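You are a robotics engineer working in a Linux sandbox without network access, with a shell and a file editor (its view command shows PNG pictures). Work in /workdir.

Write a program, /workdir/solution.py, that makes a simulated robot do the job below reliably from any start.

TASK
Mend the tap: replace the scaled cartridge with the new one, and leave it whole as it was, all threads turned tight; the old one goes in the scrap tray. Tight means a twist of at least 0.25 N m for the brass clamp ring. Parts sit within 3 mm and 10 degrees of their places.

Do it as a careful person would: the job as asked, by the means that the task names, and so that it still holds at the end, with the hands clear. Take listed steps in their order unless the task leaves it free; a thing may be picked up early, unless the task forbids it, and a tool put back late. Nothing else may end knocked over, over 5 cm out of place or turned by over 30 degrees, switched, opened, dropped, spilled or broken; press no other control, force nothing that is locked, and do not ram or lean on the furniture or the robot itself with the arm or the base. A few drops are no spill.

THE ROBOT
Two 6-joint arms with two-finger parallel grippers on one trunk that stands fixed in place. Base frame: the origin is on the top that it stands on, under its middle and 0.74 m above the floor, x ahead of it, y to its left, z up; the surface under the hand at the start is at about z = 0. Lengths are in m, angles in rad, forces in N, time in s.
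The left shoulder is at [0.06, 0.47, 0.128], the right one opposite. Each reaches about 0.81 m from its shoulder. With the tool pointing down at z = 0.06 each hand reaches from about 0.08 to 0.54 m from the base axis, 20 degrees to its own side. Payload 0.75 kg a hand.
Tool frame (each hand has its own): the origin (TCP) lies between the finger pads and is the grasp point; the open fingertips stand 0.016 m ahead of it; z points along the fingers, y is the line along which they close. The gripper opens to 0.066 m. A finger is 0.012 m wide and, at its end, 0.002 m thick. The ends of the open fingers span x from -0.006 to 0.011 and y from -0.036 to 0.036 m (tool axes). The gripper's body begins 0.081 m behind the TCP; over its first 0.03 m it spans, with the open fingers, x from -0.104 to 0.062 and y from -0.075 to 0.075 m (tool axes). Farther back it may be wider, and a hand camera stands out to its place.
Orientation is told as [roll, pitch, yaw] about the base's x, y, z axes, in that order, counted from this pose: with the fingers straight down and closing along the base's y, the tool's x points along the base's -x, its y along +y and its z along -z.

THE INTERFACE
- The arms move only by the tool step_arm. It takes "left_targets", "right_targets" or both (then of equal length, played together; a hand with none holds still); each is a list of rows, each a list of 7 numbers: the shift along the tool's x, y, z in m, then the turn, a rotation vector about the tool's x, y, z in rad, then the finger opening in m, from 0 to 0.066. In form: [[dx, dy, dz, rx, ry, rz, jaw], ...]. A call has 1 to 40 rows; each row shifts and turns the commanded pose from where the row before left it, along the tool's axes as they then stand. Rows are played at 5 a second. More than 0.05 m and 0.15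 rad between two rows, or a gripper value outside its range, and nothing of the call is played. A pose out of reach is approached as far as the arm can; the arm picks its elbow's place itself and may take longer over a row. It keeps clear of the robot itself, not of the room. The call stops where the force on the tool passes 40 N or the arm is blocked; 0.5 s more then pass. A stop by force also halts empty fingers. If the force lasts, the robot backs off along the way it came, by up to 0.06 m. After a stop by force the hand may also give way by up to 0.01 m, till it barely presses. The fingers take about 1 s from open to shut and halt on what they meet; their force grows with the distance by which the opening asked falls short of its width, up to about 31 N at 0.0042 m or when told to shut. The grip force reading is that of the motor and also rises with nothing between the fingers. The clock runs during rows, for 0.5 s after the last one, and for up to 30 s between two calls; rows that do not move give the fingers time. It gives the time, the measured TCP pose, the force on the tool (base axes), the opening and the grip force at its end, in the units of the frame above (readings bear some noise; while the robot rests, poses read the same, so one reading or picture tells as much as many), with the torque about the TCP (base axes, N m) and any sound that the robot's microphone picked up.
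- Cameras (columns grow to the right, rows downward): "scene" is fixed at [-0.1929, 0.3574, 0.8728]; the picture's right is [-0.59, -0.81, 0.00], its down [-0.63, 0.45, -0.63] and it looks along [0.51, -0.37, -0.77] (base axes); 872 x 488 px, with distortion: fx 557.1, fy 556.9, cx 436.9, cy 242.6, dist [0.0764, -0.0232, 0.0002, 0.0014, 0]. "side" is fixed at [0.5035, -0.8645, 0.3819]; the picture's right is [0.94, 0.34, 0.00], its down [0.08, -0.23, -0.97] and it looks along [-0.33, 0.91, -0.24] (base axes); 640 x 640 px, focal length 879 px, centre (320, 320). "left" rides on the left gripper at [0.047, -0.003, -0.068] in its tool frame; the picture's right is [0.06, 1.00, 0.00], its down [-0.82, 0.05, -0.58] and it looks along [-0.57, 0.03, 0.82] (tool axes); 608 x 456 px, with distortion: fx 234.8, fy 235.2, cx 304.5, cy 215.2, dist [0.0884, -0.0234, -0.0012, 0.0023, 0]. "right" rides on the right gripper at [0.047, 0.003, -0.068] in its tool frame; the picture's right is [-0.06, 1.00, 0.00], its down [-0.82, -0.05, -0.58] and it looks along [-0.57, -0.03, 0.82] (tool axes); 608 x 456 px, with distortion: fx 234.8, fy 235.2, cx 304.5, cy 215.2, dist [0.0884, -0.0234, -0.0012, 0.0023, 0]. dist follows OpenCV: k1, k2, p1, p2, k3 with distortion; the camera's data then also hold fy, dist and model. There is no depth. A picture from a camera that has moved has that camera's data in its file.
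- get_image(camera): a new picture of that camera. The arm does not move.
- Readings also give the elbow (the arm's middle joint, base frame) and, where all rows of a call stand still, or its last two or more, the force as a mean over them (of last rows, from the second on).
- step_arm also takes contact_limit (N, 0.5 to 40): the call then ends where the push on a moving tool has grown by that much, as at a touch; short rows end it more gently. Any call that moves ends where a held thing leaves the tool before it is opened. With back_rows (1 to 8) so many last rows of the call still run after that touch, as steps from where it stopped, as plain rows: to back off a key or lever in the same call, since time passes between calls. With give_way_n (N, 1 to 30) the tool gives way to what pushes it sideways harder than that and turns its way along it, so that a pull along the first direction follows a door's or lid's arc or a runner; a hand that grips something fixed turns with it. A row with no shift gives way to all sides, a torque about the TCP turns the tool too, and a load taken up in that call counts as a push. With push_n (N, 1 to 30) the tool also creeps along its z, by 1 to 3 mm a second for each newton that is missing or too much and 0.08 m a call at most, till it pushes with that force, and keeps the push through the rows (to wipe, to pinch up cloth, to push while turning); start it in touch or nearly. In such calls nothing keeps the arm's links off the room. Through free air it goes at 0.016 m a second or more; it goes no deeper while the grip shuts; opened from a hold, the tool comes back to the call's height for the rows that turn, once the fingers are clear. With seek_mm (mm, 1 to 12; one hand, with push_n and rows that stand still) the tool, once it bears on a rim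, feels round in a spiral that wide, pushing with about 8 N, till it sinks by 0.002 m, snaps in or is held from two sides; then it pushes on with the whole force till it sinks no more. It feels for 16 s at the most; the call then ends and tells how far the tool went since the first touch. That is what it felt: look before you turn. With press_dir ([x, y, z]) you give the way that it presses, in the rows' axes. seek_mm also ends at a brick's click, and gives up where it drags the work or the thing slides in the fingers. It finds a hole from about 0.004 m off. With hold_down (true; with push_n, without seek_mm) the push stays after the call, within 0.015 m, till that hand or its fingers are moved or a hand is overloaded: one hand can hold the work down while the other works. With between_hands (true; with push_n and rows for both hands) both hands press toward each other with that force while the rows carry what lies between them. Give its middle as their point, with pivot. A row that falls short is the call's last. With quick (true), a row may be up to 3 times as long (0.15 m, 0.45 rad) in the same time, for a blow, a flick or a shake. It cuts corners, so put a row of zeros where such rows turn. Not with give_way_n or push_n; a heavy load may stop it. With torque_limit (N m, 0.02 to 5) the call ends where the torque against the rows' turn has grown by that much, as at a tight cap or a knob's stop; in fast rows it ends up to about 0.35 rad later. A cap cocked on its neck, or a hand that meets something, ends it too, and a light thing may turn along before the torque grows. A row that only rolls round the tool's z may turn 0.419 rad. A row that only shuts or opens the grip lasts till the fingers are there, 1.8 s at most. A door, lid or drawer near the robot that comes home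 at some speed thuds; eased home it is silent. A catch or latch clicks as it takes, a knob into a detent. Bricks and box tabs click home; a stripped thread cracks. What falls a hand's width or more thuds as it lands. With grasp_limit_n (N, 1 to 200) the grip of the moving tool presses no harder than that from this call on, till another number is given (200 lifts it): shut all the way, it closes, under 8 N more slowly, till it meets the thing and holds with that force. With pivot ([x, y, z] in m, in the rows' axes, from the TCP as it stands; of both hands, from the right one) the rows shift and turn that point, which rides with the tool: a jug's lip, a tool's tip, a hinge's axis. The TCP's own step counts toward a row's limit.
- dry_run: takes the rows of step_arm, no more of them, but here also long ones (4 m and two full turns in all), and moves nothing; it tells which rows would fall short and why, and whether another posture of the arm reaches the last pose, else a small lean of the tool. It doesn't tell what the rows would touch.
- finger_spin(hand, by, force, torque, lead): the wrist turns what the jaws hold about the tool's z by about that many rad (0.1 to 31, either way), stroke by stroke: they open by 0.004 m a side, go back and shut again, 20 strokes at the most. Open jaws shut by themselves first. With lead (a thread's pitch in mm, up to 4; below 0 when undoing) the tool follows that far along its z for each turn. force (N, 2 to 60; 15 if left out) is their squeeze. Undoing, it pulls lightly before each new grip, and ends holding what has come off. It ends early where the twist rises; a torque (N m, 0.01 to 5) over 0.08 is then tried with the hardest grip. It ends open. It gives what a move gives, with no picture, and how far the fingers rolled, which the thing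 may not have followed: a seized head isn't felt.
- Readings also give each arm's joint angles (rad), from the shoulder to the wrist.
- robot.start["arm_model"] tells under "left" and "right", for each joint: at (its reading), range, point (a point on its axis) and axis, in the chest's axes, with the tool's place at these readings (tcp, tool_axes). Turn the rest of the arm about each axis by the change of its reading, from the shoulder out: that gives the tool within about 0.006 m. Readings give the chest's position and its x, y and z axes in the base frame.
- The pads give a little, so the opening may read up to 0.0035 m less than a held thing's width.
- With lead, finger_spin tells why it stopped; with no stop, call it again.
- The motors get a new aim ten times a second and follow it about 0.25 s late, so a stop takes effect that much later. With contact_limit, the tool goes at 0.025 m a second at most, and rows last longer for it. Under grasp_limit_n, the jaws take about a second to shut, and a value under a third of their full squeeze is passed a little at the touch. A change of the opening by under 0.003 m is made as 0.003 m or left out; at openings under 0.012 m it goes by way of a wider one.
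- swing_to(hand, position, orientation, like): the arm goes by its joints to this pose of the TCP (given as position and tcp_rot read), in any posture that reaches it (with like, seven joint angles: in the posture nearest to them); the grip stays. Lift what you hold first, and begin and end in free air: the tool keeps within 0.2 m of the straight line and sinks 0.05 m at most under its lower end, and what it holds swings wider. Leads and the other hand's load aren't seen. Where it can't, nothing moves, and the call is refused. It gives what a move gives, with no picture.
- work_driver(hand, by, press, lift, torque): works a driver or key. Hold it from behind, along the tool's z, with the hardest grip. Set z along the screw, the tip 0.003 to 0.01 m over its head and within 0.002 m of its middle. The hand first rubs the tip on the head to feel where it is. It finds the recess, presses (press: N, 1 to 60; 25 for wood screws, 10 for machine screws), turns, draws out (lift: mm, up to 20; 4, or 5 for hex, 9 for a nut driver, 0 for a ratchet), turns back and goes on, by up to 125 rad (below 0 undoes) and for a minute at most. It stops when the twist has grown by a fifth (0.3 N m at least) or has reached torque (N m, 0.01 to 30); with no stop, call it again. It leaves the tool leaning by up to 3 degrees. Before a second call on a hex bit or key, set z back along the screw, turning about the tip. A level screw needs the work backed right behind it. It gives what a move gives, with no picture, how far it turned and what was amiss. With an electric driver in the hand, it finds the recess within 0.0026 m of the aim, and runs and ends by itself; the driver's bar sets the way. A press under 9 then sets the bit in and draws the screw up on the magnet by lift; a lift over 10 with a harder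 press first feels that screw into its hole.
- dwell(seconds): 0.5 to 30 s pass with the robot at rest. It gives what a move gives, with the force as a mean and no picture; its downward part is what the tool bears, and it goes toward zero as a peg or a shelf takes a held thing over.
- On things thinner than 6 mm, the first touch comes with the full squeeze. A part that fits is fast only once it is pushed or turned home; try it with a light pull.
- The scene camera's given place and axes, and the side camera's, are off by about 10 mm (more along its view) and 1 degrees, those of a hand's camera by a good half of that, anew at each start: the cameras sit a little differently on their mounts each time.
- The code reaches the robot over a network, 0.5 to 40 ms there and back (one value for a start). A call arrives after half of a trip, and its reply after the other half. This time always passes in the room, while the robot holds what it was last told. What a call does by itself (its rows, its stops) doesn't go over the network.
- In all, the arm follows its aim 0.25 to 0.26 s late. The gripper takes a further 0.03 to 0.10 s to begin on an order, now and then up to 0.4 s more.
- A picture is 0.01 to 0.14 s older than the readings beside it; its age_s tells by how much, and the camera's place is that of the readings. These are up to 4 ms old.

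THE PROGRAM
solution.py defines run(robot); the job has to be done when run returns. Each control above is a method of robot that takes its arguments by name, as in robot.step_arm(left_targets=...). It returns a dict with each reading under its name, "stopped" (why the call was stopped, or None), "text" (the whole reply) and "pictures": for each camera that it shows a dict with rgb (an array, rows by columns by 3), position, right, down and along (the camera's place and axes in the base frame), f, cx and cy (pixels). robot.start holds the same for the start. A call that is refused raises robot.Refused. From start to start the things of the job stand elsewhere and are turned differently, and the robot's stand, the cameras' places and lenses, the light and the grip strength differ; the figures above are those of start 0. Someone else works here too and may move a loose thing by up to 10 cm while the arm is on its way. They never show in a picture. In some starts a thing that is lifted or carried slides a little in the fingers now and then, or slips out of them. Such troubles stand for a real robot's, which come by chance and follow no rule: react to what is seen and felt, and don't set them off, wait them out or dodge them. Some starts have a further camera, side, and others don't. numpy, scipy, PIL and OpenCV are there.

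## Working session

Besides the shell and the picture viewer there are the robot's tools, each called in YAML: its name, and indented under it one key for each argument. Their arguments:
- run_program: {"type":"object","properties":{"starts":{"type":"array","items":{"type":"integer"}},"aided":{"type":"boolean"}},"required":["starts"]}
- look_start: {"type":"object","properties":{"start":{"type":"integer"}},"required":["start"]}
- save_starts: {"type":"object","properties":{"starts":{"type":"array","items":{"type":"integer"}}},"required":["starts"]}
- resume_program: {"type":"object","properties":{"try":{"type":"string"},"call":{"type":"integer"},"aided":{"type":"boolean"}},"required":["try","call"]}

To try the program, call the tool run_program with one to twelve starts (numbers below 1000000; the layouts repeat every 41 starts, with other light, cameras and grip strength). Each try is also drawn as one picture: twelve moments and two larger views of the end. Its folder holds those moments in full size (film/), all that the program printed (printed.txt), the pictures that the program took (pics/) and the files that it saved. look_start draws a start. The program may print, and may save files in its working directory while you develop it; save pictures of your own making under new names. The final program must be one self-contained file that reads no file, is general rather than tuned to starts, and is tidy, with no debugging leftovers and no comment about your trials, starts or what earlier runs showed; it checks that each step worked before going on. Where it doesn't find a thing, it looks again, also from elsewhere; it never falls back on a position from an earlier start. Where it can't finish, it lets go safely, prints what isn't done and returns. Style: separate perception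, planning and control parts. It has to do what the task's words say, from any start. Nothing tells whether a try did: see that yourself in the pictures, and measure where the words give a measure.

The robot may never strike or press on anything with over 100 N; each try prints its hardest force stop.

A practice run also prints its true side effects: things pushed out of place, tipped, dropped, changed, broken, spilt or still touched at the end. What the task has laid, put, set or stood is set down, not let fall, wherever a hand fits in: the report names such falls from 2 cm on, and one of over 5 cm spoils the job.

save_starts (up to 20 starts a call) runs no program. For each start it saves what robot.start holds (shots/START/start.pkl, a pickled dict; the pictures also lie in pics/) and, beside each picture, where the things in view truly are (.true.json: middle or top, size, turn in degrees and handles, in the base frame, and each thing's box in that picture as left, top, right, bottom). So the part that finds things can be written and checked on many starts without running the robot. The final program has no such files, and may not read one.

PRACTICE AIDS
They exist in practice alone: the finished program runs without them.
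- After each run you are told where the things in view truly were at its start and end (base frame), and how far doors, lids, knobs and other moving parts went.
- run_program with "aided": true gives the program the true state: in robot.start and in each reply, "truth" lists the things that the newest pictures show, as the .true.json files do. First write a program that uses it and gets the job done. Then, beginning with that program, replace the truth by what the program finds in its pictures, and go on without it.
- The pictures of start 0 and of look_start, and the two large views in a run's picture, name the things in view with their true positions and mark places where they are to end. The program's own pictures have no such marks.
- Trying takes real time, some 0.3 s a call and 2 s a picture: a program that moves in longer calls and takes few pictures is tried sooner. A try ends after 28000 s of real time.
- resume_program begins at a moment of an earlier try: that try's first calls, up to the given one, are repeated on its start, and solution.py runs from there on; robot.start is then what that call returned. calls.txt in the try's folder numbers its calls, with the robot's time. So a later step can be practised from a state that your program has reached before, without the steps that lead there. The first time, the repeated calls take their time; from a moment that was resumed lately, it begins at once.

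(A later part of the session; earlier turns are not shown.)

```bash
cd /workdir && ls && wc -l src/* dev/*.py && cat src/1_*.py && cat src/2_*.py
```

```text
cal
dev
pics
runs
shots
solution.py
src
start0
t_leaf.py
t_list.py
t_list2.py
   200 src/1_geometry.py
   234 src/2_shapes.py
   434 src/3_perception.py
   224 src/4_planning.py
   570 src/5_control.py
    39 src/6_task.py
    27 dev/a1.py
    17 dev/a10.py
    14 dev/a2.py
    78 dev/a3.py
    53 dev/a4.py
    25 dev/a5.py
    42 dev/a6.py
    19 dev/a7.py
     6 dev/a8.py
    18 dev/a9.py
    21 dev/b1.py
    13 dev/b2.py
    16 dev/brief.py
    17 dev/c1.py
    32 dev/c10.py
    16 dev/c11.py
     6 dev/c2.py
     6 dev/c3.py
    43 dev/c4.py
     8 dev/c5.py
    39 dev/c6.py
    18 dev/c7.py
    15 dev/c8.py
    33 dev/c9.py
    11 dev/calls.py
    16 dev/cam.py
    29 dev/d1.py
    16 dev/d2.py
    31 dev/d3.py
    24 dev/dbg.py
    63 dev/devlib.py
    28 dev/e1.py
    27 dev/e2.py
    18 dev/e3.py
    28 dev/e4.py
    16 dev/e5.py
    25 dev/e6.py
    49 dev/e7.py
    28 dev/e8.py
    23 dev/e9.py
    39 dev/f1.py
    68 dev/f2.py
    70 dev/f3.py
    36 dev/f4.py
    40 dev/f5.py
    23 dev/kin.py
    26 dev/lay.py
     6 dev/mk.py
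   100 dev/p0.py
    19 dev/tile.py
    90 dev/trace.py
    18 dev/view.py
    75 dev/xlib.py
  3325 total
"""Mend a mixer tap: swap its scaled cartridge for the new one and put it together again.

The file has five parts: geometry, the shapes of the things, perception, planning and control.
The job at the end strings them together. Poses are 4 x 4 matrices in the base frame.
"""
from collections import namedtuple
from contextlib import suppress
from copy import copy
from functools import cache
from itertools import product

import cv2
import numpy as np
from scipy.spatial import ConvexHull
from scipy.spatial.transform import Rotation

MM = 0.001
DEG = np.pi / 180
X, Y, Z = np.eye(3)


class Trouble(Exception):
    """A step did not come off."""


# ---------------------------------------------------------------------------------------------
# Geometry
# ---------------------------------------------------------------------------------------------

def rotation(vector):
    return cv2.Rodrigues(np.asarray(vector, float))[0]


def rotation_vector(matrix):
    return Rotation.from_matrix(matrix).as_rotvec()


def frame(position=(0, 0, 0), axes=np.eye(3)):
    pose = np.eye(4)
    pose[:3, :3], pose[:3, 3] = axes, position
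    return pose


def frame_of_axes(position, axes):
    """The pose with these roughly orthogonal x, y and z axes."""
    u, _, v = np.linalg.svd(np.transpose(axes))
    return frame(position, u @ v)


def inverse(pose):
    return frame(-pose[:3, :3].T @ pose[:3, 3], pose[:3, :3].T)


def transform(pose, points):
    return points @ pose[:3, :3].T + pose[:3, 3]


def motion(twist):
    """The pose for a shift and a rotation vector, given as six numbers."""
    return frame(twist[:3], rotation(twist[3:]))


def twist_of(pose):
    return np.r_[pose[:3, 3], rotation_vector(pose[:3, :3])]


def turn(vector, point=(0, 0, 0)):
    """The rotation about an axis through a point."""
    axes = rotation(vector)
    return frame(point - axes @ point, axes)


def raised(pose, height):
    return frame(height * Z) @ pose


def between(start, end, share):
    swing = rotation_vector(start[:3, :3].T @ end[:3, :3])
    return frame(start[:3, 3] + share * (end[:3, 3] - start[:3, 3]),
                 start[:3, :3] @ rotation(share * swing))


def upright(position, yaw=0.0):
    return frame(position, rotation(yaw * Z))


def yaw_of(pose):
    return np.arctan2(pose[1, 0] - pose[0, 1], pose[0, 0] + pose[1, 1])


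def lean_of(pose):
    """The angle between the pose's z axis and straight up."""
    return np.arccos(np.clip(pose[2, 2], -1, 1))


def wrapped(angle):
    return (angle + np.pi) % (2 * np.pi) - np.pi


def dot(first, second):
    return np.einsum('...i,...i', first, second)


def norm(vectors):
    return np.sqrt(dot(vectors, vectors))


def unit(vectors):
    return vectors / np.maximum(norm(vectors), 1e-12)[..., None]


def jacobian(function, size):
    """The value of a function at zero and its derivative there."""
    value = function(np.zeros(size))
    return value, np.stack([(function(step) - value) / 1e-6 for step in np.eye(size) * 1e-6], -1)


# The table as a grid of cells.
CELL = 4 * MM
CORNER = np.array([-0.2, -0.8])
GRID = np.dstack(np.meshgrid(CORNER[0] + CELL * np.arange(250), CORNER[1] + CELL * np.arange(400), 0, indexing='ij')).squeeze()


def cells_of(points):
    return tuple(np.clip(np.int32((points[..., axis] - CORNER[axis]) / CELL + 0.5), 0, GRID.shape[axis] - 1)
                 for axis in (0, 1))


def widened(grid, distance):
    size = 2 * round(distance / CELL) + 1
    return cv2.dilate(np.float32(grid), cv2.getStructuringElement(cv2.MORPH_ELLIPSE, (size, size)))


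def depth_in(region):
    """For each cell, how far it lies inside the region."""
    return CELL * cv2.distanceTransform(np.uint8(region), cv2.DIST_L2, 5)


HAND_DOWN = frame(axes=np.diag([-1.0, 1.0, -1.0]))


class Kinematics:
    """A waist, two links in a vertical plane and a wrist whose three axes meet."""

    def __init__(self, model, chest):
        self.used = [i for i, axis in enumerate(model['axis']) if norm(axis) > 0.5]
        self.points = transform(chest, np.array(model['point'])[self.used])
        self.axes = unit(np.array(model['axis'])[self.used] @ chest[:3, :3].T)
        self.limits = np.array(model['range'])[self.used]
        self.tool = chest @ frame_of_axes(model['tcp'], model['tool_axes'])
        self.rest = np.array(model['at'])[self.used]
        straight = np.r_[self.rest[:3], 0, 0, 0]
        self.tool, self.points, self.axes = self.chain(straight)
        self.rest = straight
        self.shoulder = self.points[1]
        self.wrist_in_tool = transform(inverse(self.tool), self.points[4])
        self.links = norm(self.points[[2, 4]] - self.points[[1, 2]])
        across = unit(np.cross(Z, self.points[4] - self.shoulder))
        self.senses = np.sign([self.axes[0] @ Z, -self.axes[1] @ across, -self.axes[2] @ across])
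        self.rest_angles = self._arm_angles(self.points[4])
        self.wrist_frame = frame_of_axes(
            (0, 0, 0), [self.axes[3], self.axes[4], np.cross(self.axes[3], self.axes[4])])[:3, :3]
        self.roll_sense = np.sign(self.axes[3] @ self.axes[5])

    def chain(self, joints):
        """The tool's pose, and a point and the direction of each joint's axis."""
        pose, points, axes = np.eye(4), [], []
        for point, axis, angle in zip(self.points, self.axes, joints - self.rest):
            points.append(transform(pose, point))
            axes.append(pose[:3, :3] @ axis)
            pose = pose @ turn(axis * angle, point)
        return pose @ self.tool, np.array(points), np.array(axes)

    def forward(self, joints):
        return self.chain(joints)[0]

    def levers(self, joints):
        """How the tool's position changes with each joint, one row a joint."""
        pose, points, axes = self.chain(joints)
        return np.cross(axes, pose[:3, 3] - points)

    def _arm_angles(self, wrist):
        offset = wrist - self.shoulder
        upper, fore = self.links
        span = min(norm(offset), upper + fore)
        at_shoulder = np.arccos(np.clip((upper**2 + span**2 - fore**2) / (2 * upper * span), -1, 1))
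        at_elbow = np.arccos(np.clip((upper**2 + fore**2 - span**2) / (2 * upper * fore), -1, 1))
        rise = np.arctan2(offset[2], norm(offset[:2]))
        return self.senses * [np.arctan2(offset[1], offset[0]), rise + at_shoulder, at_elbow]

    def inverse(self, pose):
        """Joint angles for the pose with the elbow up; beyond reach, the elbow is straight."""
        arm = self.rest[:3] + self._arm_angles(transform(pose, self.wrist_in_tool)) - self.rest_angles
        arm[0] = wrapped(arm[0])
        carried = np.eye(3)
        for axis, angle in zip(self.axes, arm - self.rest[:3]):
            carried = carried @ rotation(axis * angle)
        m = self.wrist_frame.T @ carried.T @ pose[:3, :3] @ self.tool[:3, :3].T @ self.wrist_frame
        return np.r_[arm, np.arctan2(m[1, 0], -m[2, 0]), np.arccos(np.clip(m[0, 0], -1, 1)),
                     self.roll_sense * np.arctan2(m[0, 1], m[0, 2])]


# ---------------------------------------------------------------------------------------------
# Shapes: each thing is a few convex solids whose edges can be looked for in a picture
# ---------------------------------------------------------------------------------------------

# How a solid's colour differs from its surroundings, in red, green and blue.
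ANY = np.zeros(3)
DARK = -np.ones(3) / np.sqrt(3)
BLUE = np.array([-1.0, 0.0, 1.0]) / np.sqrt(2)
BRASS = np.array([1.0, 1.0, -2.0]) / np.sqrt(6)
RED = np.array([2.0, -1.0, -1.0]) / np.sqrt(6)

# How far a thing may be from where it is believed to be.
CLOSE, NEARBY, FAR, ANYWHERE = 0.02, 0.14, 0.3, 2.0

Outline = namedtuple('Outline', 'points normals tints depths')


class Solid:
    """A convex solid. One that is not traced only hides what lies behind it."""

    def __init__(self, vertices, tint=ANY, creases=False, traced=True):
        self.vertices, self.tint, self.creases, self.traced = np.array(vertices, float), tint, creases, traced
        hull = ConvexHull(self.vertices)
        self.triangles = self.vertices[hull.simplices]
        self.planes = np.unique(hull.equations.round(7), axis=0)
        face, corner = np.nonzero(hull.neighbors > np.arange(len(hull.neighbors))[:, None])
        faces = hull.equations[np.c_[face, hull.neighbors[face, corner]]]
        ends = self.triangles[face[:, None], (corner[:, None] + [1, 2]) % 3]
        bend = dot(faces[:, 0, :3], faces[:, 1, :3])
        real = bend < 1 - 1e-7
        self.faces, self.ends, self.sharp = faces[real], ends[real], creases & (bend[real] < 0.92)
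        self.depth = np.sort(np.ptp(self.vertices, axis=0))[1] / 2

    def outline(self, eye):
        """Evenly spread points on the silhouette and the creases, as seen from the eye."""
        facing = self.faces[..., :3] @ eye + self.faces[..., 3] > 0
        rim = facing[:, 0] != facing[:, 1]
        edges = np.flatnonzero(rim | (facing[:, 0] & self.sharp))
        rays = unit(self.ends[edges] - eye)
        run = np.r_[0, np.cumsum(norm(rays[:, 0] - rays[:, 1]))]
        count = int(np.clip(run[-1] / 0.02, 10, 130))
        place = np.interp((np.arange(count) + 0.5) / count * run[-1], run, np.arange(len(run)))
        edge = edges[place.astype(int)]
        start, step = self.ends[edge, 0], self.ends[edge, 1] - self.ends[edge, 0]
        points = start + step * (place % 1)[:, None]
        normals = unit(np.cross(step, points - eye))
        normals *= np.sign(np.sum(normals * (points - self.vertices.mean(0)), 1))[:, None]
        return Outline(points, normals, np.outer(rim[edge], self.tint), np.full(count, self.depth))

    def hides(self, points, eye):
        near = points + 1.5 * MM * unit(eye - points)
        here = near @ self.planes[:, :3].T + self.planes[:, 3] - 0.3 * MM
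        there = self.planes[:, :3] @ eye + self.planes[:, 3] - 0.3 * MM
        crossing = here / np.where(here == there, 1e-9, here - there)
        enter = np.where(here > 0, np.where(there > 0, 2, crossing), 0).max(1)
        leave = np.where((here <= 0) & (there > 0), crossing, 1).min(1)
        return enter < leave


def outline_of(shape, eye):
    """The edge points of a list of solids that the eye can see."""
    pieces = {index: solid.outline(eye) for index, solid in enumerate(shape) if solid.traced}
    owners = np.repeat(list(pieces), [len(piece.points) for piece in pieces.values()])
    outline = Outline(*map(np.concatenate, zip(*pieces.values())))
    hidden = np.any([solid.hides(outline.points, eye) & (owners != index) for index, solid in enumerate(shape)], 0)
    return Outline(*(field[~hidden] for field in outline))


def turned(profile, centre=(0, 0), **style):
    """A solid of revolution; the profile lists radius and height in mm."""
    angles = np.arange(40) * np.pi / 20
    return Solid([(MM * (centre[0] + r * np.cos(a)), MM * (centre[1] + r * np.sin(a)), MM * z)
                  for r, z in profile for a in angles], **style)


def disc(radius, height, **style):
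    return turned([(radius, height - 0.1), (radius, height)], **style)


def block(xs, ys, zs, **style):
    """A box; the bounds are in mm."""
    return Solid(MM * np.array(list(product(xs, ys, zs))), **style)


def placed(shape, pose, traced=True):
    return [Solid(transform(pose, solid.vertices), solid.tint, solid.creases, solid.traced and traced)
            for solid in shape]


def skin_of(shape, spacing=6 * MM):
    """Points all over the surface of a list of solids."""
    points = []
    for triangle in np.vstack([solid.triangles for solid in shape]):
        count = int(norm(triangle - triangle[[1, 2, 0]]).max() / spacing) + 1
        a, b = np.triu_indices(count + 1)
        points.append(np.c_[a, b - a, count - b] / count @ triangle)
    points = np.vstack(points)
    spread = np.unique(np.round(points / spacing), axis=0, return_index=True)[1]
    return np.vstack([points[spread], *(solid.vertices for solid in shape)])


class Thing:
    """A thing that lies flat on the table, and where it is believed to be.

    Its first solid is its main body. Its doubt is how far off it may be; 0 once seen from close by.
    """
    rests = [np.eye(4)]                           # the ways in which it can lie on the table
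    leeway = (10, 10, 1), (0.3, 0.3, 15)          # how far it may be from one of them, in mm and degrees

    def __init__(self, name, shape, tint, bulk=None):
        self.name, self.shape, self.tint, self.skin = name, shape, tint, skin_of(bulk or shape)
        self.middle = (shape[0].vertices.min(0) + shape[0].vertices.max(0)) / 2
        self.radius = shape[0].vertices[:, 1].max()
        self.pose, self.doubt = None, ANYWHERE

    @property
    def centre(self):
        return transform(self.pose, self.middle)


class Part(Thing):
    """A part of the tap, with a round body; its frame lies in the middle of its underside.

    Given in mm are its seat's height, how far above that it starts to slide on and is well on,
    and the heights at which the fingers pinch it on the table and on the tap. Sliding it on takes
    up to the drag, in N. The tilts, in degrees, are those in which it can lie; the first is best.
    """
    leeway = (8, 8, 5), (7, 7, 15)

    def __init__(self, name, shape, tint, seat, slide, holds, drag, tilts):
        super().__init__(name, shape, tint)
        self.seat, self.drag = frame(seat * MM * Z), drag
        self.entry, self.well_on = np.multiply(slide, MM)
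        self.table_hold, self.tap_hold = np.multiply(holds, MM)
        self.opening = min(OPEN, 2 * self.radius + 18 * MM)
        self.rests = [self.resting(turn(np.multiply(tilt, DEG))) for tilt in tilts]

    def resting(self, attitude):
        """The pose in this attitude on the table, with its middle over the origin."""
        return frame(-np.r_[transform(attitude, self.middle)[:2], transform(attitude, self.skin)[:, 2].min()]) @ attitude


# The tap's frame lies on the table under its axis; the slot is at +x and the spout at -y.
PLATE = block((-80, 80), (-75, 75), (4, 12), tint=DARK)
TAP_BODY = [turned([(30.5, 12), (30.5, 98)], traced=False), block((-20, 20), (-118, 0), (38, 73), traced=False)]
NECK = [turned([(22.5, 98), (22.5, 110)], creases=True), disc(18, 110.1)]

DOTS = [disc(2.5, 24.5, centre=(-6, 0), tint=RED), disc(2.5, 24.5, centre=(6, 0), tint=BLUE)]
DOT_SPACING = 12 * MM
LEVER = [turned([(21, 0), (21, 20), (18.3, 23.1)], creases=True), *DOTS,
         Solid(MM * np.array([(side * x, y, z) for x, z in ((8.5, 15), (10.5, 17), (10.5, 22.5), (8.5, 24.5))
                              for side in (-1, 1) for y in (-100, -19)]))]
DOME = [turned([(28.8, 0)] + [(16.8 + 12 * np.cos(a), 28 + 10 * np.sin(a)) for a in np.arange(0, 91, 15) * DEG]),
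        disc(28.8, 29), disc(14.4, 38.1), disc(26, 0)]
RING = [turned([(25, 0), (25, 24)], creases=True), disc(11.7, 24.1), disc(21, 0)]
BOARD = [block((-60, 60), (-60, 60), (0, 8), tint=BRASS)]
TRAY = [block((-75, 75), (-60, 60), (0, 35), tint=RED)]
TRAY_FLOOR = 4 * MM
TRAY_SHELL = [block((-75, 75), (-60, 60), (0, 4)),
              *(block((side * 71, side * 75), (-60, 60), (0, 35)) for side in (-1, 1)),
              *(block((-75, 75), (side * 56, side * 60), (0, 35)) for side in (-1, 1))]


def cartridge(tint):
    """Body, collar, square stem and the lug that goes into the tap's slot."""
    return [turned([(17.5, 0), (17.5, 37.8)], tint=tint, creases=True),
            turned([(11.5, 37.8), (11.5, 49)], creases=True),
            block((-4.25, 4.25), (-4.25, 4.25), (49, 67.8), tint=BRASS, creases=True),
            block((17, 20.5), (-4, 4), (19, 36), tint=tint, creases=True)]


DOTS_ON_TAP = 162.5 * MM * Z
WHOLE_TAP = [PLATE, *TAP_BODY, turned([(30, 98), (30, 136)], traced=False),
             turned([(22, 136), (22, 162)], traced=False),
             block((-15, 15), (-102, 0), (151, 162), traced=False), *placed(DOTS, frame(138 * MM * Z))]

# One finger's silhouette in the tool frame, counted from its gripping face: a point far up the
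# back, the two corners of the tip, and a point far up the face.
FINGER = MM * np.array([[15.6, 17.3, -19.6], [8.9, 0.2, 16.1], [-1.0, -0.2, 14.9], [-25.1, 6.6, -49.8]])
OPEN = 66 * MM
PINCH = MM * np.array([2, 0, 8])                  # where the pads hold best


@cache
def hand_skin(opening):
    """Points on the fingers, the gripper's body, the camera and the wrist, in the tool frame."""
    fingers = [Solid(MM * np.array([(x, side * (opening / MM / 2 + y), z)
                                    for xs, ys, z in (((-4, 10), (0, 3), 16), ((-15, 17), (0, 18), -20),
                                                      ((-30, 28), (0, 32), -55), ((-30, 28), (0, 32), -81))
                                    for x in xs for y in ys])) for side in (-1, 1)]
    body = Solid(MM * np.array([(x, side * y, z) for x, y in ((-104, 30), (-40, 75), (40, 75), (62, 30))
                                for side in (-1, 1) for z in (-81, -140)]))
    camera, wrist = block((35, 62), (-22, 22), (-81, -62)), block((-40, 40), (-40, 40), (-240, -140))
    return np.vstack([skin_of(fingers, 7 * MM), skin_of([body, camera, wrist], 14 * MM)])


class Bench:
    """The things of the job and what is known of them."""

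    def __init__(self):
        self.tap = Thing('tap', [PLATE, *TAP_BODY, *NECK], DARK)
        self.tray = Thing('scrap tray', TRAY, RED, bulk=TRAY_SHELL)
        self.board = Thing('board', BOARD, BRASS)
        standing, lying, inverted = (0, 0, 0), (90, 0, 0), (180, 0, 0)
        self.lever = Part('lever', LEVER, ANY, 138, (14, 7), (12, 12), 4, [(10.5, 0, 0), (0, 90, 0), (0, -90, 0), inverted])
        self.dome = Part('dome', DOME, ANY, 98, (27, 7), (16, 16), 4, [standing, lying, inverted])
        self.ring = Part('clamp ring', RING, BRASS, 101, (12, 7), (13, 13), 4, [standing, lying, inverted])
        self.old = Part('scaled cartridge', cartridge(ANY), ANY, 84, (26, 18), (22, 37), 20, [standing, lying])
        self.new = Part('new cartridge', cartridge(BLUE), BLUE, 84, (26, 18), (22, 37), 20, [standing, lying])
        self.parts = [self.new, self.old, self.ring, self.dome, self.lever]
        self.things = [self.tap, self.tray, self.board, *self.parts]
        self.riders = []                          # the parts that sit squarely on the tap
        self.clear = np.zeros(GRID.shape[:2], bool)   # the cells of the table that hold nothing unknown

    def seat(self, part):
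        return self.tap.pose @ part.seat

    def put_whole_tap(self, pose):
        self.tap.pose, self.tap.doubt = pose, 0
        self.riders = [self.old, self.ring, self.dome, self.lever]
        for part in self.riders:
            part.pose, part.doubt = self.seat(part), 0

    def move(self, thing, pose):
        for part in self.riders if thing is self.tap else []:
            part.pose = pose @ inverse(thing.pose) @ part.pose
        thing.pose = pose

    def tap_shape(self):
        """The tap with the parts on it."""
        return self.tap.shape + [solid for part in self.riders
                                 for solid in placed(part.shape, inverse(self.tap.pose) @ part.pose)]
```

```bash
cd /workdir && cat src/3_*.py
```

```text
# ---------------------------------------------------------------------------------------------
# Perception
# ---------------------------------------------------------------------------------------------

Fit = namedtuple('Fit', 'pose score count information')
Prior = namedtuple('Prior', 'pivot spread')   # standard deviations of a twist in the pivot's frame


def prior(pivot, shifts, turns):
    """A prior with its shifts given in mm and its turns in degrees."""
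    return Prior(pivot, np.r_[np.multiply(shifts, MM), np.multiply(turns, DEG)])


def sample(image, pixels):
    """The image's values at an array of pixels that has two or three dimensions."""
    grid = np.float32(pixels).reshape(len(pixels), -1, 2)
    values = cv2.remap(image, grid, None, cv2.INTER_LINEAR, borderMode=cv2.BORDER_REPLICATE)
    return values.reshape(pixels.shape[:-1] + image.shape[2:])


def finger_points(opening, side):
    return (FINGER + opening / 2 * Y) * [1, side, 1]


class Picture:
    """A hand camera's picture, in colours that make the table a neutral 1."""

    def __init__(self, data, pose, table_colour):
        self.pose = pose
        self.focal = np.array([data['f'], data.get('fy', data['f'])])
        self.centre = np.array([data['cx'], data['cy']])
        self.lens = np.array(data.get('dist', np.zeros(5)), float)
        self.colours = cv2.GaussianBlur(np.float32(data['rgb']) / np.float32(table_colour), (0, 0), 0.6)
        self.free = np.zeros(self.colours.shape[:2], np.uint8)
        self.free[3:-3, 3:-3] = 1

    @property
    def eye(self):
        return self.pose[:3, 3]

    def project(self, points):
        x, y, z = np.moveaxis(transform(inverse(self.pose), points), -1, 0)
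        z = np.maximum(z, 0.3 * np.hypot(x, y) + 1e-6)
        x, y = x / z, y / z
        r = np.minimum(x * x + y * y, 3.2)
        k1, k2, p1, p2, k3 = self.lens
        gain = 1 + r * (k1 + r * (k2 + r * k3))
        return self.centre + self.focal * np.stack([x * gain + 2 * p1 * x * y + p2 * (r + 2 * x * x),
                                                    y * gain + 2 * p2 * x * y + p1 * (r + 2 * y * y)], -1)

    def on_level(self, pixels, height):
        """Where the rays through these pixels meet a level plane."""
        matrix = np.array([[self.focal[0], 0, self.centre[0]], [0, self.focal[1], self.centre[1]], [0, 0, 1]])
        plane = cv2.undistortPointsIter(np.reshape(np.float64(pixels), (-1, 1, 2)), matrix, self.lens,
                                        None, None, (3, 30, 1e-9))[:, 0]
        rays = np.c_[plane, np.ones(len(plane))] @ self.pose[:3, :3].T
        return self.eye + rays * ((height - self.eye[2]) / np.minimum(rays[:, 2], -1e-3))[:, None]

    def shows(self, pixels):
        return sample(self.free, pixels) > 0

    def _blank(self, polygon, margin):
        polygon = np.int32(np.round(polygon))
        cv2.fillPoly(self.free, [polygon], 0)
        cv2.polylines(self.free, [polygon], True, 0, 2 * margin + 1)

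    def blank_fingers(self, tool, opening):
        for side in (-1, 1):
            back, tip, toe, face = self.project(transform(tool, finger_points(opening, side)))
            base = tip + 0.7 * (back - tip) + (0, -12 if opening < 0.03 else 0)
            self._blank([tip + 9 * (back - tip), tip, toe, toe + 4 * (face - toe),
                         self.centre + (side * 2000, 2000)], 3)
            if opening < 0.05:
                self._blank([base, base + (side * 600, 0), base + (side * 600, 600)], 3)

    def without(self, shape, pose, margin=3):
        """The same picture with a shape blanked out."""
        picture = copy(self)
        picture.free = self.free.copy()
        for solid in shape:
            pixels = self.project(transform(pose, solid.vertices))
            picture._blank(cv2.convexHull(np.float32(pixels))[:, 0], margin)
        return picture

    def contrast(self, inner, outer, tints):
        """How well the step in colour between two pixels fits an edge with this tint."""
        step = sample(self.colours, inner) - sample(self.colours, outer)
        return np.where(tints.any(-1), dot(step, np.float32(tints)), 0.7 * norm(step))

    def edges_near(self, pixels, normals, tints, reach):
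        """The offset of the best edge along each normal, and its contrast."""
        offsets = np.arange(-reach - 0.5, reach + 0.6, 0.5)
        line = pixels[:, None] + normals[:, None] * offsets[:, None]
        along, half = (normals[:, ::-1] * [1, -1])[:, None], 0.8 * normals[:, None]
        strength = np.mean([self.contrast(line + k * along - half, line + k * along + half, tints[:, None])
                            for k in (-1, 0, 1)], 0)
        before, here, after = strength[:, :-2], strength[:, 1:-1], strength[:, 2:]
        peaks = np.where((here >= before) & (here > after), here, 0)
        best = np.arange(len(pixels)), np.argmax(np.sqrt(peaks.clip(0)) * (1 - 0.6 * (offsets[1:-1] / reach)**2), 1)
        shift = 0.25 * (before - after) / np.minimum(before - 2 * here + after, -1e-9)
        return offsets[1:-1][best[1]] + shift[best].clip(-0.5, 0.5), peaks[best]


class Matcher:
    """Fits a shape to pictures, starting from a guess of its pose."""

    def __init__(self, pictures, shape, guess, belief, tracer=outline_of):
        self.pictures, self.shape, self.guess, self.belief, self.tracer = pictures, shape, guess, belief, tracer
        self.in_pivot = inverse(belief.pivot) @ guess

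    def pose(self, twist):
        return self.belief.pivot @ motion(twist) @ self.in_pivot

    def outlines(self, twist):
        """For each picture, the outline in the pivot's frame."""
        for picture in self.pictures:
            outline = self.tracer(self.shape, transform(inverse(self.pose(twist)), picture.eye))
            yield picture, outline._replace(points=transform(self.in_pivot, outline.points),
                                            normals=outline.normals @ self.in_pivot[:3, :3].T)

    def pixels(self, picture, points, twist):
        return picture.project(transform(self.belief.pivot @ motion(twist), points))

    def doubt(self, twists):
        return 0.004 * np.sum((twists / self.belief.spread)**2, -1)

    def scores(self, around, steps, band):
        """How well each step from a twist fits, judged across a band along the edges."""
        total, count, expected = 0, 0, 0
        for picture, outline in self.outlines(around):
            every = slice(None, None, max(1, len(outline.points) // 60))
            across = outline.normals * np.minimum(band, outline.depths)[:, None]
            points = np.array([outline.points - across, outline.points + across])[:, every]
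            pixels, slopes = jacobian(lambda step: self.pixels(picture, points, around + step), 6)
            inner, outer = [(np.float32(steps) @ np.float32(slope.reshape(-1, 6).T)).reshape(len(steps), -1, 2)
                            + np.float32(start) for start, slope in zip(pixels, slopes)]
            shown = picture.shows(inner) & picture.shows(outer)
            total += np.sum(shown * np.tanh(4 * picture.contrast(inner, outer, outline.tints[every])), 1)
            count += shown.sum(1)
            expected += points.shape[1]
        return total / (count + 0.25 * expected + 1) - self.doubt(around + steps)

    def promise(self):
        """A quick, rough score."""
        steps = np.random.default_rng(0).normal(size=(200, 6)) * self.belief.spread
        return self.scores(np.zeros(6), steps, 5 * MM).max()

    def search(self, widest, keep):
        """Promising twists, found by sampling ever closer round the best so far."""
        random = np.random.default_rng(0)
        points = np.vstack([outline.points for _, outline in self.outlines(np.zeros(6))])
        effect = np.r_[1, 1, 1, [np.sqrt(np.mean(norm(np.cross(axis, points))**2)) for axis in np.eye(3)]]
        finest = 1.2 * min(norm(p.eye - self.guess[:3, 3]) / p.focal[0] for p in self.pictures)
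        spread, twists = self.belief.spread, np.zeros((1, 6))
        band = np.clip(0.6 * np.max(spread * effect), finest, widest)
        while True:
            count = int(np.clip(6 * np.prod(1 + 1.5 * spread * effect / band), 100, 12000 // len(twists)))
            steps = np.r_[np.zeros((1, 6)), random.normal(size=(count, 6))] * spread
            scores = np.concatenate([self.scores(around, steps, band) for around in twists])
            tried = (twists[:, None] + steps).reshape(-1, 6)[np.argsort(-scores)[:300]]
            twists = tried[:0]
            while len(tried) and len(twists) < keep:
                twists = np.r_[twists, tried[:1]]
                tried = tried[norm((tried - tried[0]) * effect) > band]
            if band <= finest:
                return twists
            spread = np.minimum(self.belief.spread, 0.7 * band / effect)
            band = max(band / 2, finest)

    def refine(self, twist):
        """Pulls the outline onto the nearest edges."""
        stiffness = np.diag(self.belief.spread**-2.0)
        for reach in (4, 3, 2, 2):
            matches = []
            for picture, outline in self.outlines(twist):
                pixels = self.pixels(picture, outline.points, twist)
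                normals = unit(self.pixels(picture, outline.points + 0.1 * MM * outline.normals, twist) - pixels)
                shown = picture.shows(pixels)
                if shown.any():
                    points, pixels, normals = outline.points[shown], pixels[shown], normals[shown]
                    offsets, strength = picture.edges_near(pixels, normals, outline.tints[shown], reach)
                    matches.append((picture, points, pixels + offsets[:, None] * normals, normals, strength))
            if not matches:
                return Fit(self.guess, 0.0, 0, 0 * stiffness)
            trust = np.tanh(np.concatenate([match[4] for match in matches]) / 0.12)
            for scale in (0.6 * reach, 0.4 * reach, 0.3 * reach):
                misses, slopes = jacobian(lambda step: np.concatenate([
                    np.sum((self.pixels(picture, points, twist + step) - targets) * normals, 1)
                    for picture, points, targets, normals, _ in matches]), 6)
                weights = trust / (1 + (misses / scale)**2)**2
                information = slopes.T @ (slopes * weights[:, None])
                twist = twist - np.linalg.solve(information + stiffness,
                                                slopes.T @ (weights * misses) + stiffness @ twist)
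        score = np.sum(trust * np.exp(-(misses / 0.9)**2)) / (len(trust) + 5)
        return Fit(self.pose(twist), score - self.doubt(twist), len(trust), information)

    def fit(self, widest=6 * MM, keep=4):
        """The best fit; its score runs from about 0 to 1."""
        return best_of(map(self.refine, self.search(widest, keep)))


def best_of(fits):
    return max(fits, key=lambda fit: fit.score, default=Fit(np.eye(4), 0.0, 0, np.zeros((6, 6))))


def refit(pictures, shape, pose, pivot, shifts, turns, widest=4 * MM):
    """The best fit near a pose; the leeway is in mm and degrees, in the pivot's frame."""
    return Matcher(pictures, shape, pose, prior(pivot, shifts, turns)).fit(widest, keep=3)


def finger_outline(opening, eye):
    points, normals = [], []
    for side in (-1, 1):
        corners = finger_points(opening, side)
        for start, end, shares in ((1, 0, np.linspace(0.08, 1, 22)), (1, 2, np.linspace(0.25, 0.75, 6)),
                                   (2, 3, np.linspace(0.05, 1, 26))):
            step = corners[end] - corners[start]
            points.append(corners[start] + np.outer(shares, step))
            normal = unit(np.cross(step, points[-1] - eye))
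            normals.append(normal * np.sign(normal @ (corners[start] - corners.mean(0)))[:, None])
    count = sum(map(len, points))
    return Outline(np.vstack(points), np.vstack(normals), np.tile(DARK, (count, 1)), np.full(count, 5 * MM))


def find_mount(shots, nominal, table_colour):
    """The camera's true pose in the tool frame, from the open fingers' silhouette."""
    backlit = dict(shots[0], rgb=np.percentile([shot['rgb'] for shot in shots], 70, axis=0))
    fit = Matcher([Picture(backlit, nominal, table_colour)], OPEN, np.eye(4),
                  prior(nominal, (6, 6, 6), (0.5, 0.5, 0.5)), finger_outline).fit(3 * MM, keep=6)
    return inverse(fit.pose) @ nominal, fit.score


def find_table_colour(shots):
    """The commonest light, greyish colour in the part of the pictures beyond the fingertips."""
    pixels = np.float32([shot['rgb'][:len(shot['rgb']) // 3:3, ::3] for shot in shots]).reshape(-1, 3)
    pixels = pixels[(pixels.min(1) > 60) & (pixels.max(1) < 252)]
    hues = np.log(pixels[:, [0, 2]] / pixels[:, [1]])
    centre = np.median(hues, 0)
    for reach in (0.15, 0.1, 0.06, 0.04):
        alike = norm(hues - centre) < reach
        centre = np.median(hues[alike], 0) if alike.any() else centre
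    return np.median(pixels[alike] if alike.any() else pixels, 0)


def spots(picture, tint, count=25):
    """The pixels and strengths of small spots of a colour."""
    channel = picture.colours @ np.float32(tint)
    blobs = np.max([cv2.GaussianBlur(channel, (0, 0), size) - cv2.GaussianBlur(channel, (0, 0), 2.2 * size)
                    for size in (1.4, 2.8)], 0)
    rows, columns = np.nonzero((blobs == cv2.dilate(blobs, np.ones((7, 7)))) & (blobs > 0.012) & (picture.free > 0))
    best = np.argsort(-blobs[rows, columns])[:count]
    return np.c_[columns, rows][best], blobs[rows, columns][best]


def dot_pairs(picture, height, count=3):
    """Level poses at which the lever's red and blue dot may lie, the likeliest first."""
    (reds, red_strength), (blues, blue_strength) = spots(picture, RED), spots(picture, BLUE)
    if not len(reds) or not len(blues):
        return []
    reds, blues = picture.on_level(reds, height)[:, None], picture.on_level(blues, height)[None]
    merit = np.minimum.outer(red_strength, blue_strength) * np.exp(-((norm(reds - blues) - DOT_SPACING) / (4 * MM))**2)
    best = np.unravel_index(np.argsort(-merit, axis=None)[:count], merit.shape)
    return [upright(middle, np.arctan2(span[1], span[0]))
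            for middle, span, value in zip((reds + blues)[best] / 2, (blues - reds)[best], merit[best]) if value > 0.008]


def sight_tap(picture):
    """The whole tap in a picture whose pose may be off by some degrees."""
    return best_of(Matcher([picture], WHOLE_TAP, dots @ frame(-DOTS_ON_TAP), prior(dots, (4, 4, 6), (3, 3, 6))).fit(8 * MM)
                   for dots in dot_pairs(picture, DOTS_ON_TAP[2]))


Sighting = namedtuple('Sighting', 'joints tap_in_camera weight')


def sighting(joints, picture, fit):
    """A fit of the whole tap as a measurement of the pose of its dots in the camera's frame."""
    dots = inverse(picture.pose) @ fit.pose @ frame(DOTS_ON_TAP)
    scatter = np.linalg.inv(3 * fit.information + np.eye(6)) + np.diag(np.repeat([0.3 * MM, 0.08 * DEG], 3)**2)
    return Sighting(joints, dots, np.linalg.cholesky(np.linalg.inv(scatter)).T)


def calibrate(kinematics, mount, sightings, tap):
    """The joints' offsets, the camera's mount and the tap's pose that explain the sightings."""
    spread = np.r_[np.multiply((1.5, 0.4, 0.4, 3, 3, 3, 0.4, 0.4, 0.3), DEG), 0.4 * MM, 0.4 * MM, 0.4 * MM, 1, 1, 1]

    def unpack(state):
        return (state[:6], frame(state[9:12]) @ turn(state[6:9], FINGER[1, 2] * Z) @ mount,
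                tap @ upright((*state[12:14], 0), state[14]))

    def misses(state):
        offsets, camera, stand = unpack(state)
        dots = stand @ frame(DOTS_ON_TAP)
        return np.concatenate([
            seen.weight @ twist_of(inverse(kinematics.forward(seen.joints + offsets) @ camera @ seen.tap_in_camera) @ dots)
            for seen in sightings])

    state = np.zeros(len(spread))
    for scale in (1e4, 300, 100, 30, 10, 6, 6):
        miss, slopes = jacobian(lambda step: misses(state + step), len(state))
        errors = np.sum(miss.reshape(-1, 6)**2, 1)
        weights = np.repeat(1 / (1 + errors / scale), 6)
        state -= np.linalg.solve(slopes.T @ (slopes * weights[:, None]) + np.diag(spread**-2),
                                 slopes.T @ (weights * miss) + state / spread**2)
    return (*unpack(state), np.sum(errors < 25))


def align(kinematics, taps):
    """The waists' offsets at which both arms see the tap in one place, and how far it stays apart."""
    def turned_taps(angles):
        return [turn(arm.axes[0] * angle, arm.points[0]) @ tap for arm, angle, tap in zip(kinematics, angles, taps)]

    def misses(angles):
        first, second = turned_taps(angles)
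        return np.r_[twist_of(inverse(first) @ second)[[0, 1, 5]] / (MM, MM, 0.4 * DEG), angles / (1.5 * DEG)]

    miss, slopes = jacobian(misses, 2)
    angles = -np.linalg.lstsq(slopes, miss, rcond=None)[0]
    return angles, turned_taps(angles), norm(misses(angles))


def mosaic(pictures, measure, height=0.0):
    """For each cell at this height, the sum of a measure over the pictures that show it, and their count."""
    total, count, points = 0, 0, GRID + height * Z
    for picture in pictures:
        pixels = picture.project(points)
        shown = picture.shows(pixels) & (norm((points - picture.eye)[..., :2]) < 1.3 * picture.eye[2])
        total, count = total + shown * sample(np.float32(measure(picture)), pixels), count + shown
    return total, count


def smooth(picture):
    grey = cv2.GaussianBlur(np.log(picture.colours.mean(-1) + 0.1), (0, 0), 0.8)
    return cv2.erode(np.uint8(np.hypot(cv2.Sobel(grey, -1, 1, 0), cv2.Sobel(grey, -1, 0, 1)) < 0.28), None) > 0


def like_table(picture):
    grey = np.maximum(picture.colours.mean(-1), 0.05)
    return smooth(picture) & (grey > 0.45) & (cv2.blur(norm(picture.colours / grey[..., None] - 1), (5, 5)) < 0.11)


def clear_table(pictures, things):
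    """The cells that are bare table or are taken up by one of these things."""
    votes, count = mosaic(pictures, like_table)
    clear = (votes >= 1.5) & (votes >= 0.6 * count)
    for thing in things:
        footprint, points = np.zeros(clear.shape, np.uint8), transform(thing.pose, thing.skin)
        cv2.fillConvexPoly(footprint, cv2.convexHull(np.column_stack(cells_of(points)[::-1])), 1)
        clear |= widened(footprint, 0.012 + 0.25 * points[:, 2].max()) > 0
    _, labels, stats, _ = cv2.connectedComponentsWithStats(np.uint8(depth_in(clear) > 0.015))
    return widened(labels == 1 + np.argmax(stats[1:, cv2.CC_STAT_AREA]), 0.016) > 0


def likely_places(pictures, thing, region, count):
    """Places in the region where the pictures show a patch of the thing's size and colour."""
    def likeness(picture):
        return (picture.colours - 1) @ np.float32(thing.tint) if thing.tint.any() else ~smooth(picture)

    total, views = map(np.float32, mosaic(pictures, likeness, thing.middle[2]))
    inner, outer = (cv2.GaussianBlur(total, (0, 0), size) / (cv2.GaussianBlur(views, (0, 0), size) + 0.2)
                    for size in np.multiply((0.6, 1.5), thing.radius / CELL))
    patch = inner - outer
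    peaks = region & (patch == widened(patch, 0.7 * thing.radius))
    return GRID[peaks][np.argsort(-patch[peaks])[:count]]


def nearest_showing(pictures, point, count=4):
    showing = [picture for picture in pictures if picture.shows(picture.project(point[None]))[0]]
    return sorted(showing, key=lambda picture: norm(picture.eye - point))[:count]


def rummage(pictures, thing, region, places=4):
    """The best fit of a thing that may lie in any way anywhere in the region."""
    matchers = []
    for place in likely_places(pictures, thing, region, places):
        centre = place + thing.middle[2] * Z
        showing = nearest_showing(pictures, centre)
        matchers += [Matcher(showing, thing.shape, upright(place, heading) @ rest, prior(frame(centre), *thing.leeway))
                     for rest in thing.rests for heading in np.arange(0, 360, 30) * DEG if len(showing) > 1]
    return best_of(matcher.fit(keep=2) for matcher in sorted(matchers, key=Matcher.promise)[-10:])


def levelled(pose, point, height=0.0):
    """The upright pose at this height that has a point of its axis where the given pose has it."""
    return upright(transform(pose, point) * [1, 1, 0] + height * Z, yaw_of(pose))


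def refit_tap(pictures, bench):
    """The tap with the parts on it, close to where it is believed to be."""
    shape = bench.tap_shape()
    top = (max(solid.vertices[:, 2].max() for solid in shape) - 10 * MM) * Z
    guess = levelled(bench.tap.pose, top)
    return refit(pictures, shape, guess, guess @ frame(top), (2.5, 2.5, 1), (0.4, 0.4, 1.5))


def refit_thing(pictures, thing):
    """A thing that lies as believed, though it may have shifted a little."""
    return refit(pictures, thing.shape, thing.pose, frame(thing.centre), (3, 3, 1), (0.7, 0.7, 2))


def refit_held(picture, part, tool):
    """The part in the fingers, where it was gripped or else where it has slid to."""
    pivot = tool @ frame(PINCH)
    kept = refit([picture], part.shape, part.pose, pivot, (1, 1, 1), (0.5, 1, 1.5), 2 * MM)
    slid = refit([picture], part.shape, part.pose, pivot, (4, 1, 5), (1, 8, 5))
    return slid if slid.score > kept.score + 0.05 else kept


def lug_angle(pictures, part, pose):
    """The turn about its axis that brings the lug onto the blue bump in a cartridge's silhouette."""
    angles = np.arange(0, 360, 4) * DEG
    probes = np.array([[(19.5 * np.cos(a), 19.5 * np.sin(a), z) for z in range(21, 36, 2)] for a in angles]) * MM
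    evidence = 0
    for picture in pictures:
        seen = refit([picture], part.shape[:2], pose, pose @ frame(part.middle), (1.5, 1.5, 1), (1, 1, 0.1), 2 * MM).pose
        pixels = picture.project(transform(seen, probes))
        red, _, blue = np.moveaxis(sample(picture.colours, pixels), -1, 0)
        blueness = np.clip(4 * (blue - red) / (blue + red + 1e-6), 0, 1)
        evidence += np.mean(picture.without(part.shape[:3], seen, 0).shows(pixels) * (blueness - 0.5), 1)
    return angles[np.argmax(sum(np.roll(evidence, shift) for shift in range(-2, 3)))]


def study(pictures, part):
    """The exact pose of a part, from close pictures taken round it."""
    fit = refit(pictures, part.shape, part.pose, part.pose @ frame(part.middle), (4, 4, 4), (5, 5, 4), 5 * MM)
    pose = fit.pose
    if part.tint is BLUE:
        pose = pose @ turn(lug_angle(pictures, part, pose) * Z)
        fit = refit(pictures, part.shape, pose, pose @ frame(part.middle), (1, 1, 1), (1, 1, 6), 2 * MM)
    if lean_of(fit.pose) < 3 * DEG:
        return fit._replace(pose=levelled(fit.pose, part.middle, fit.pose[2, 3]))
    return fit
```

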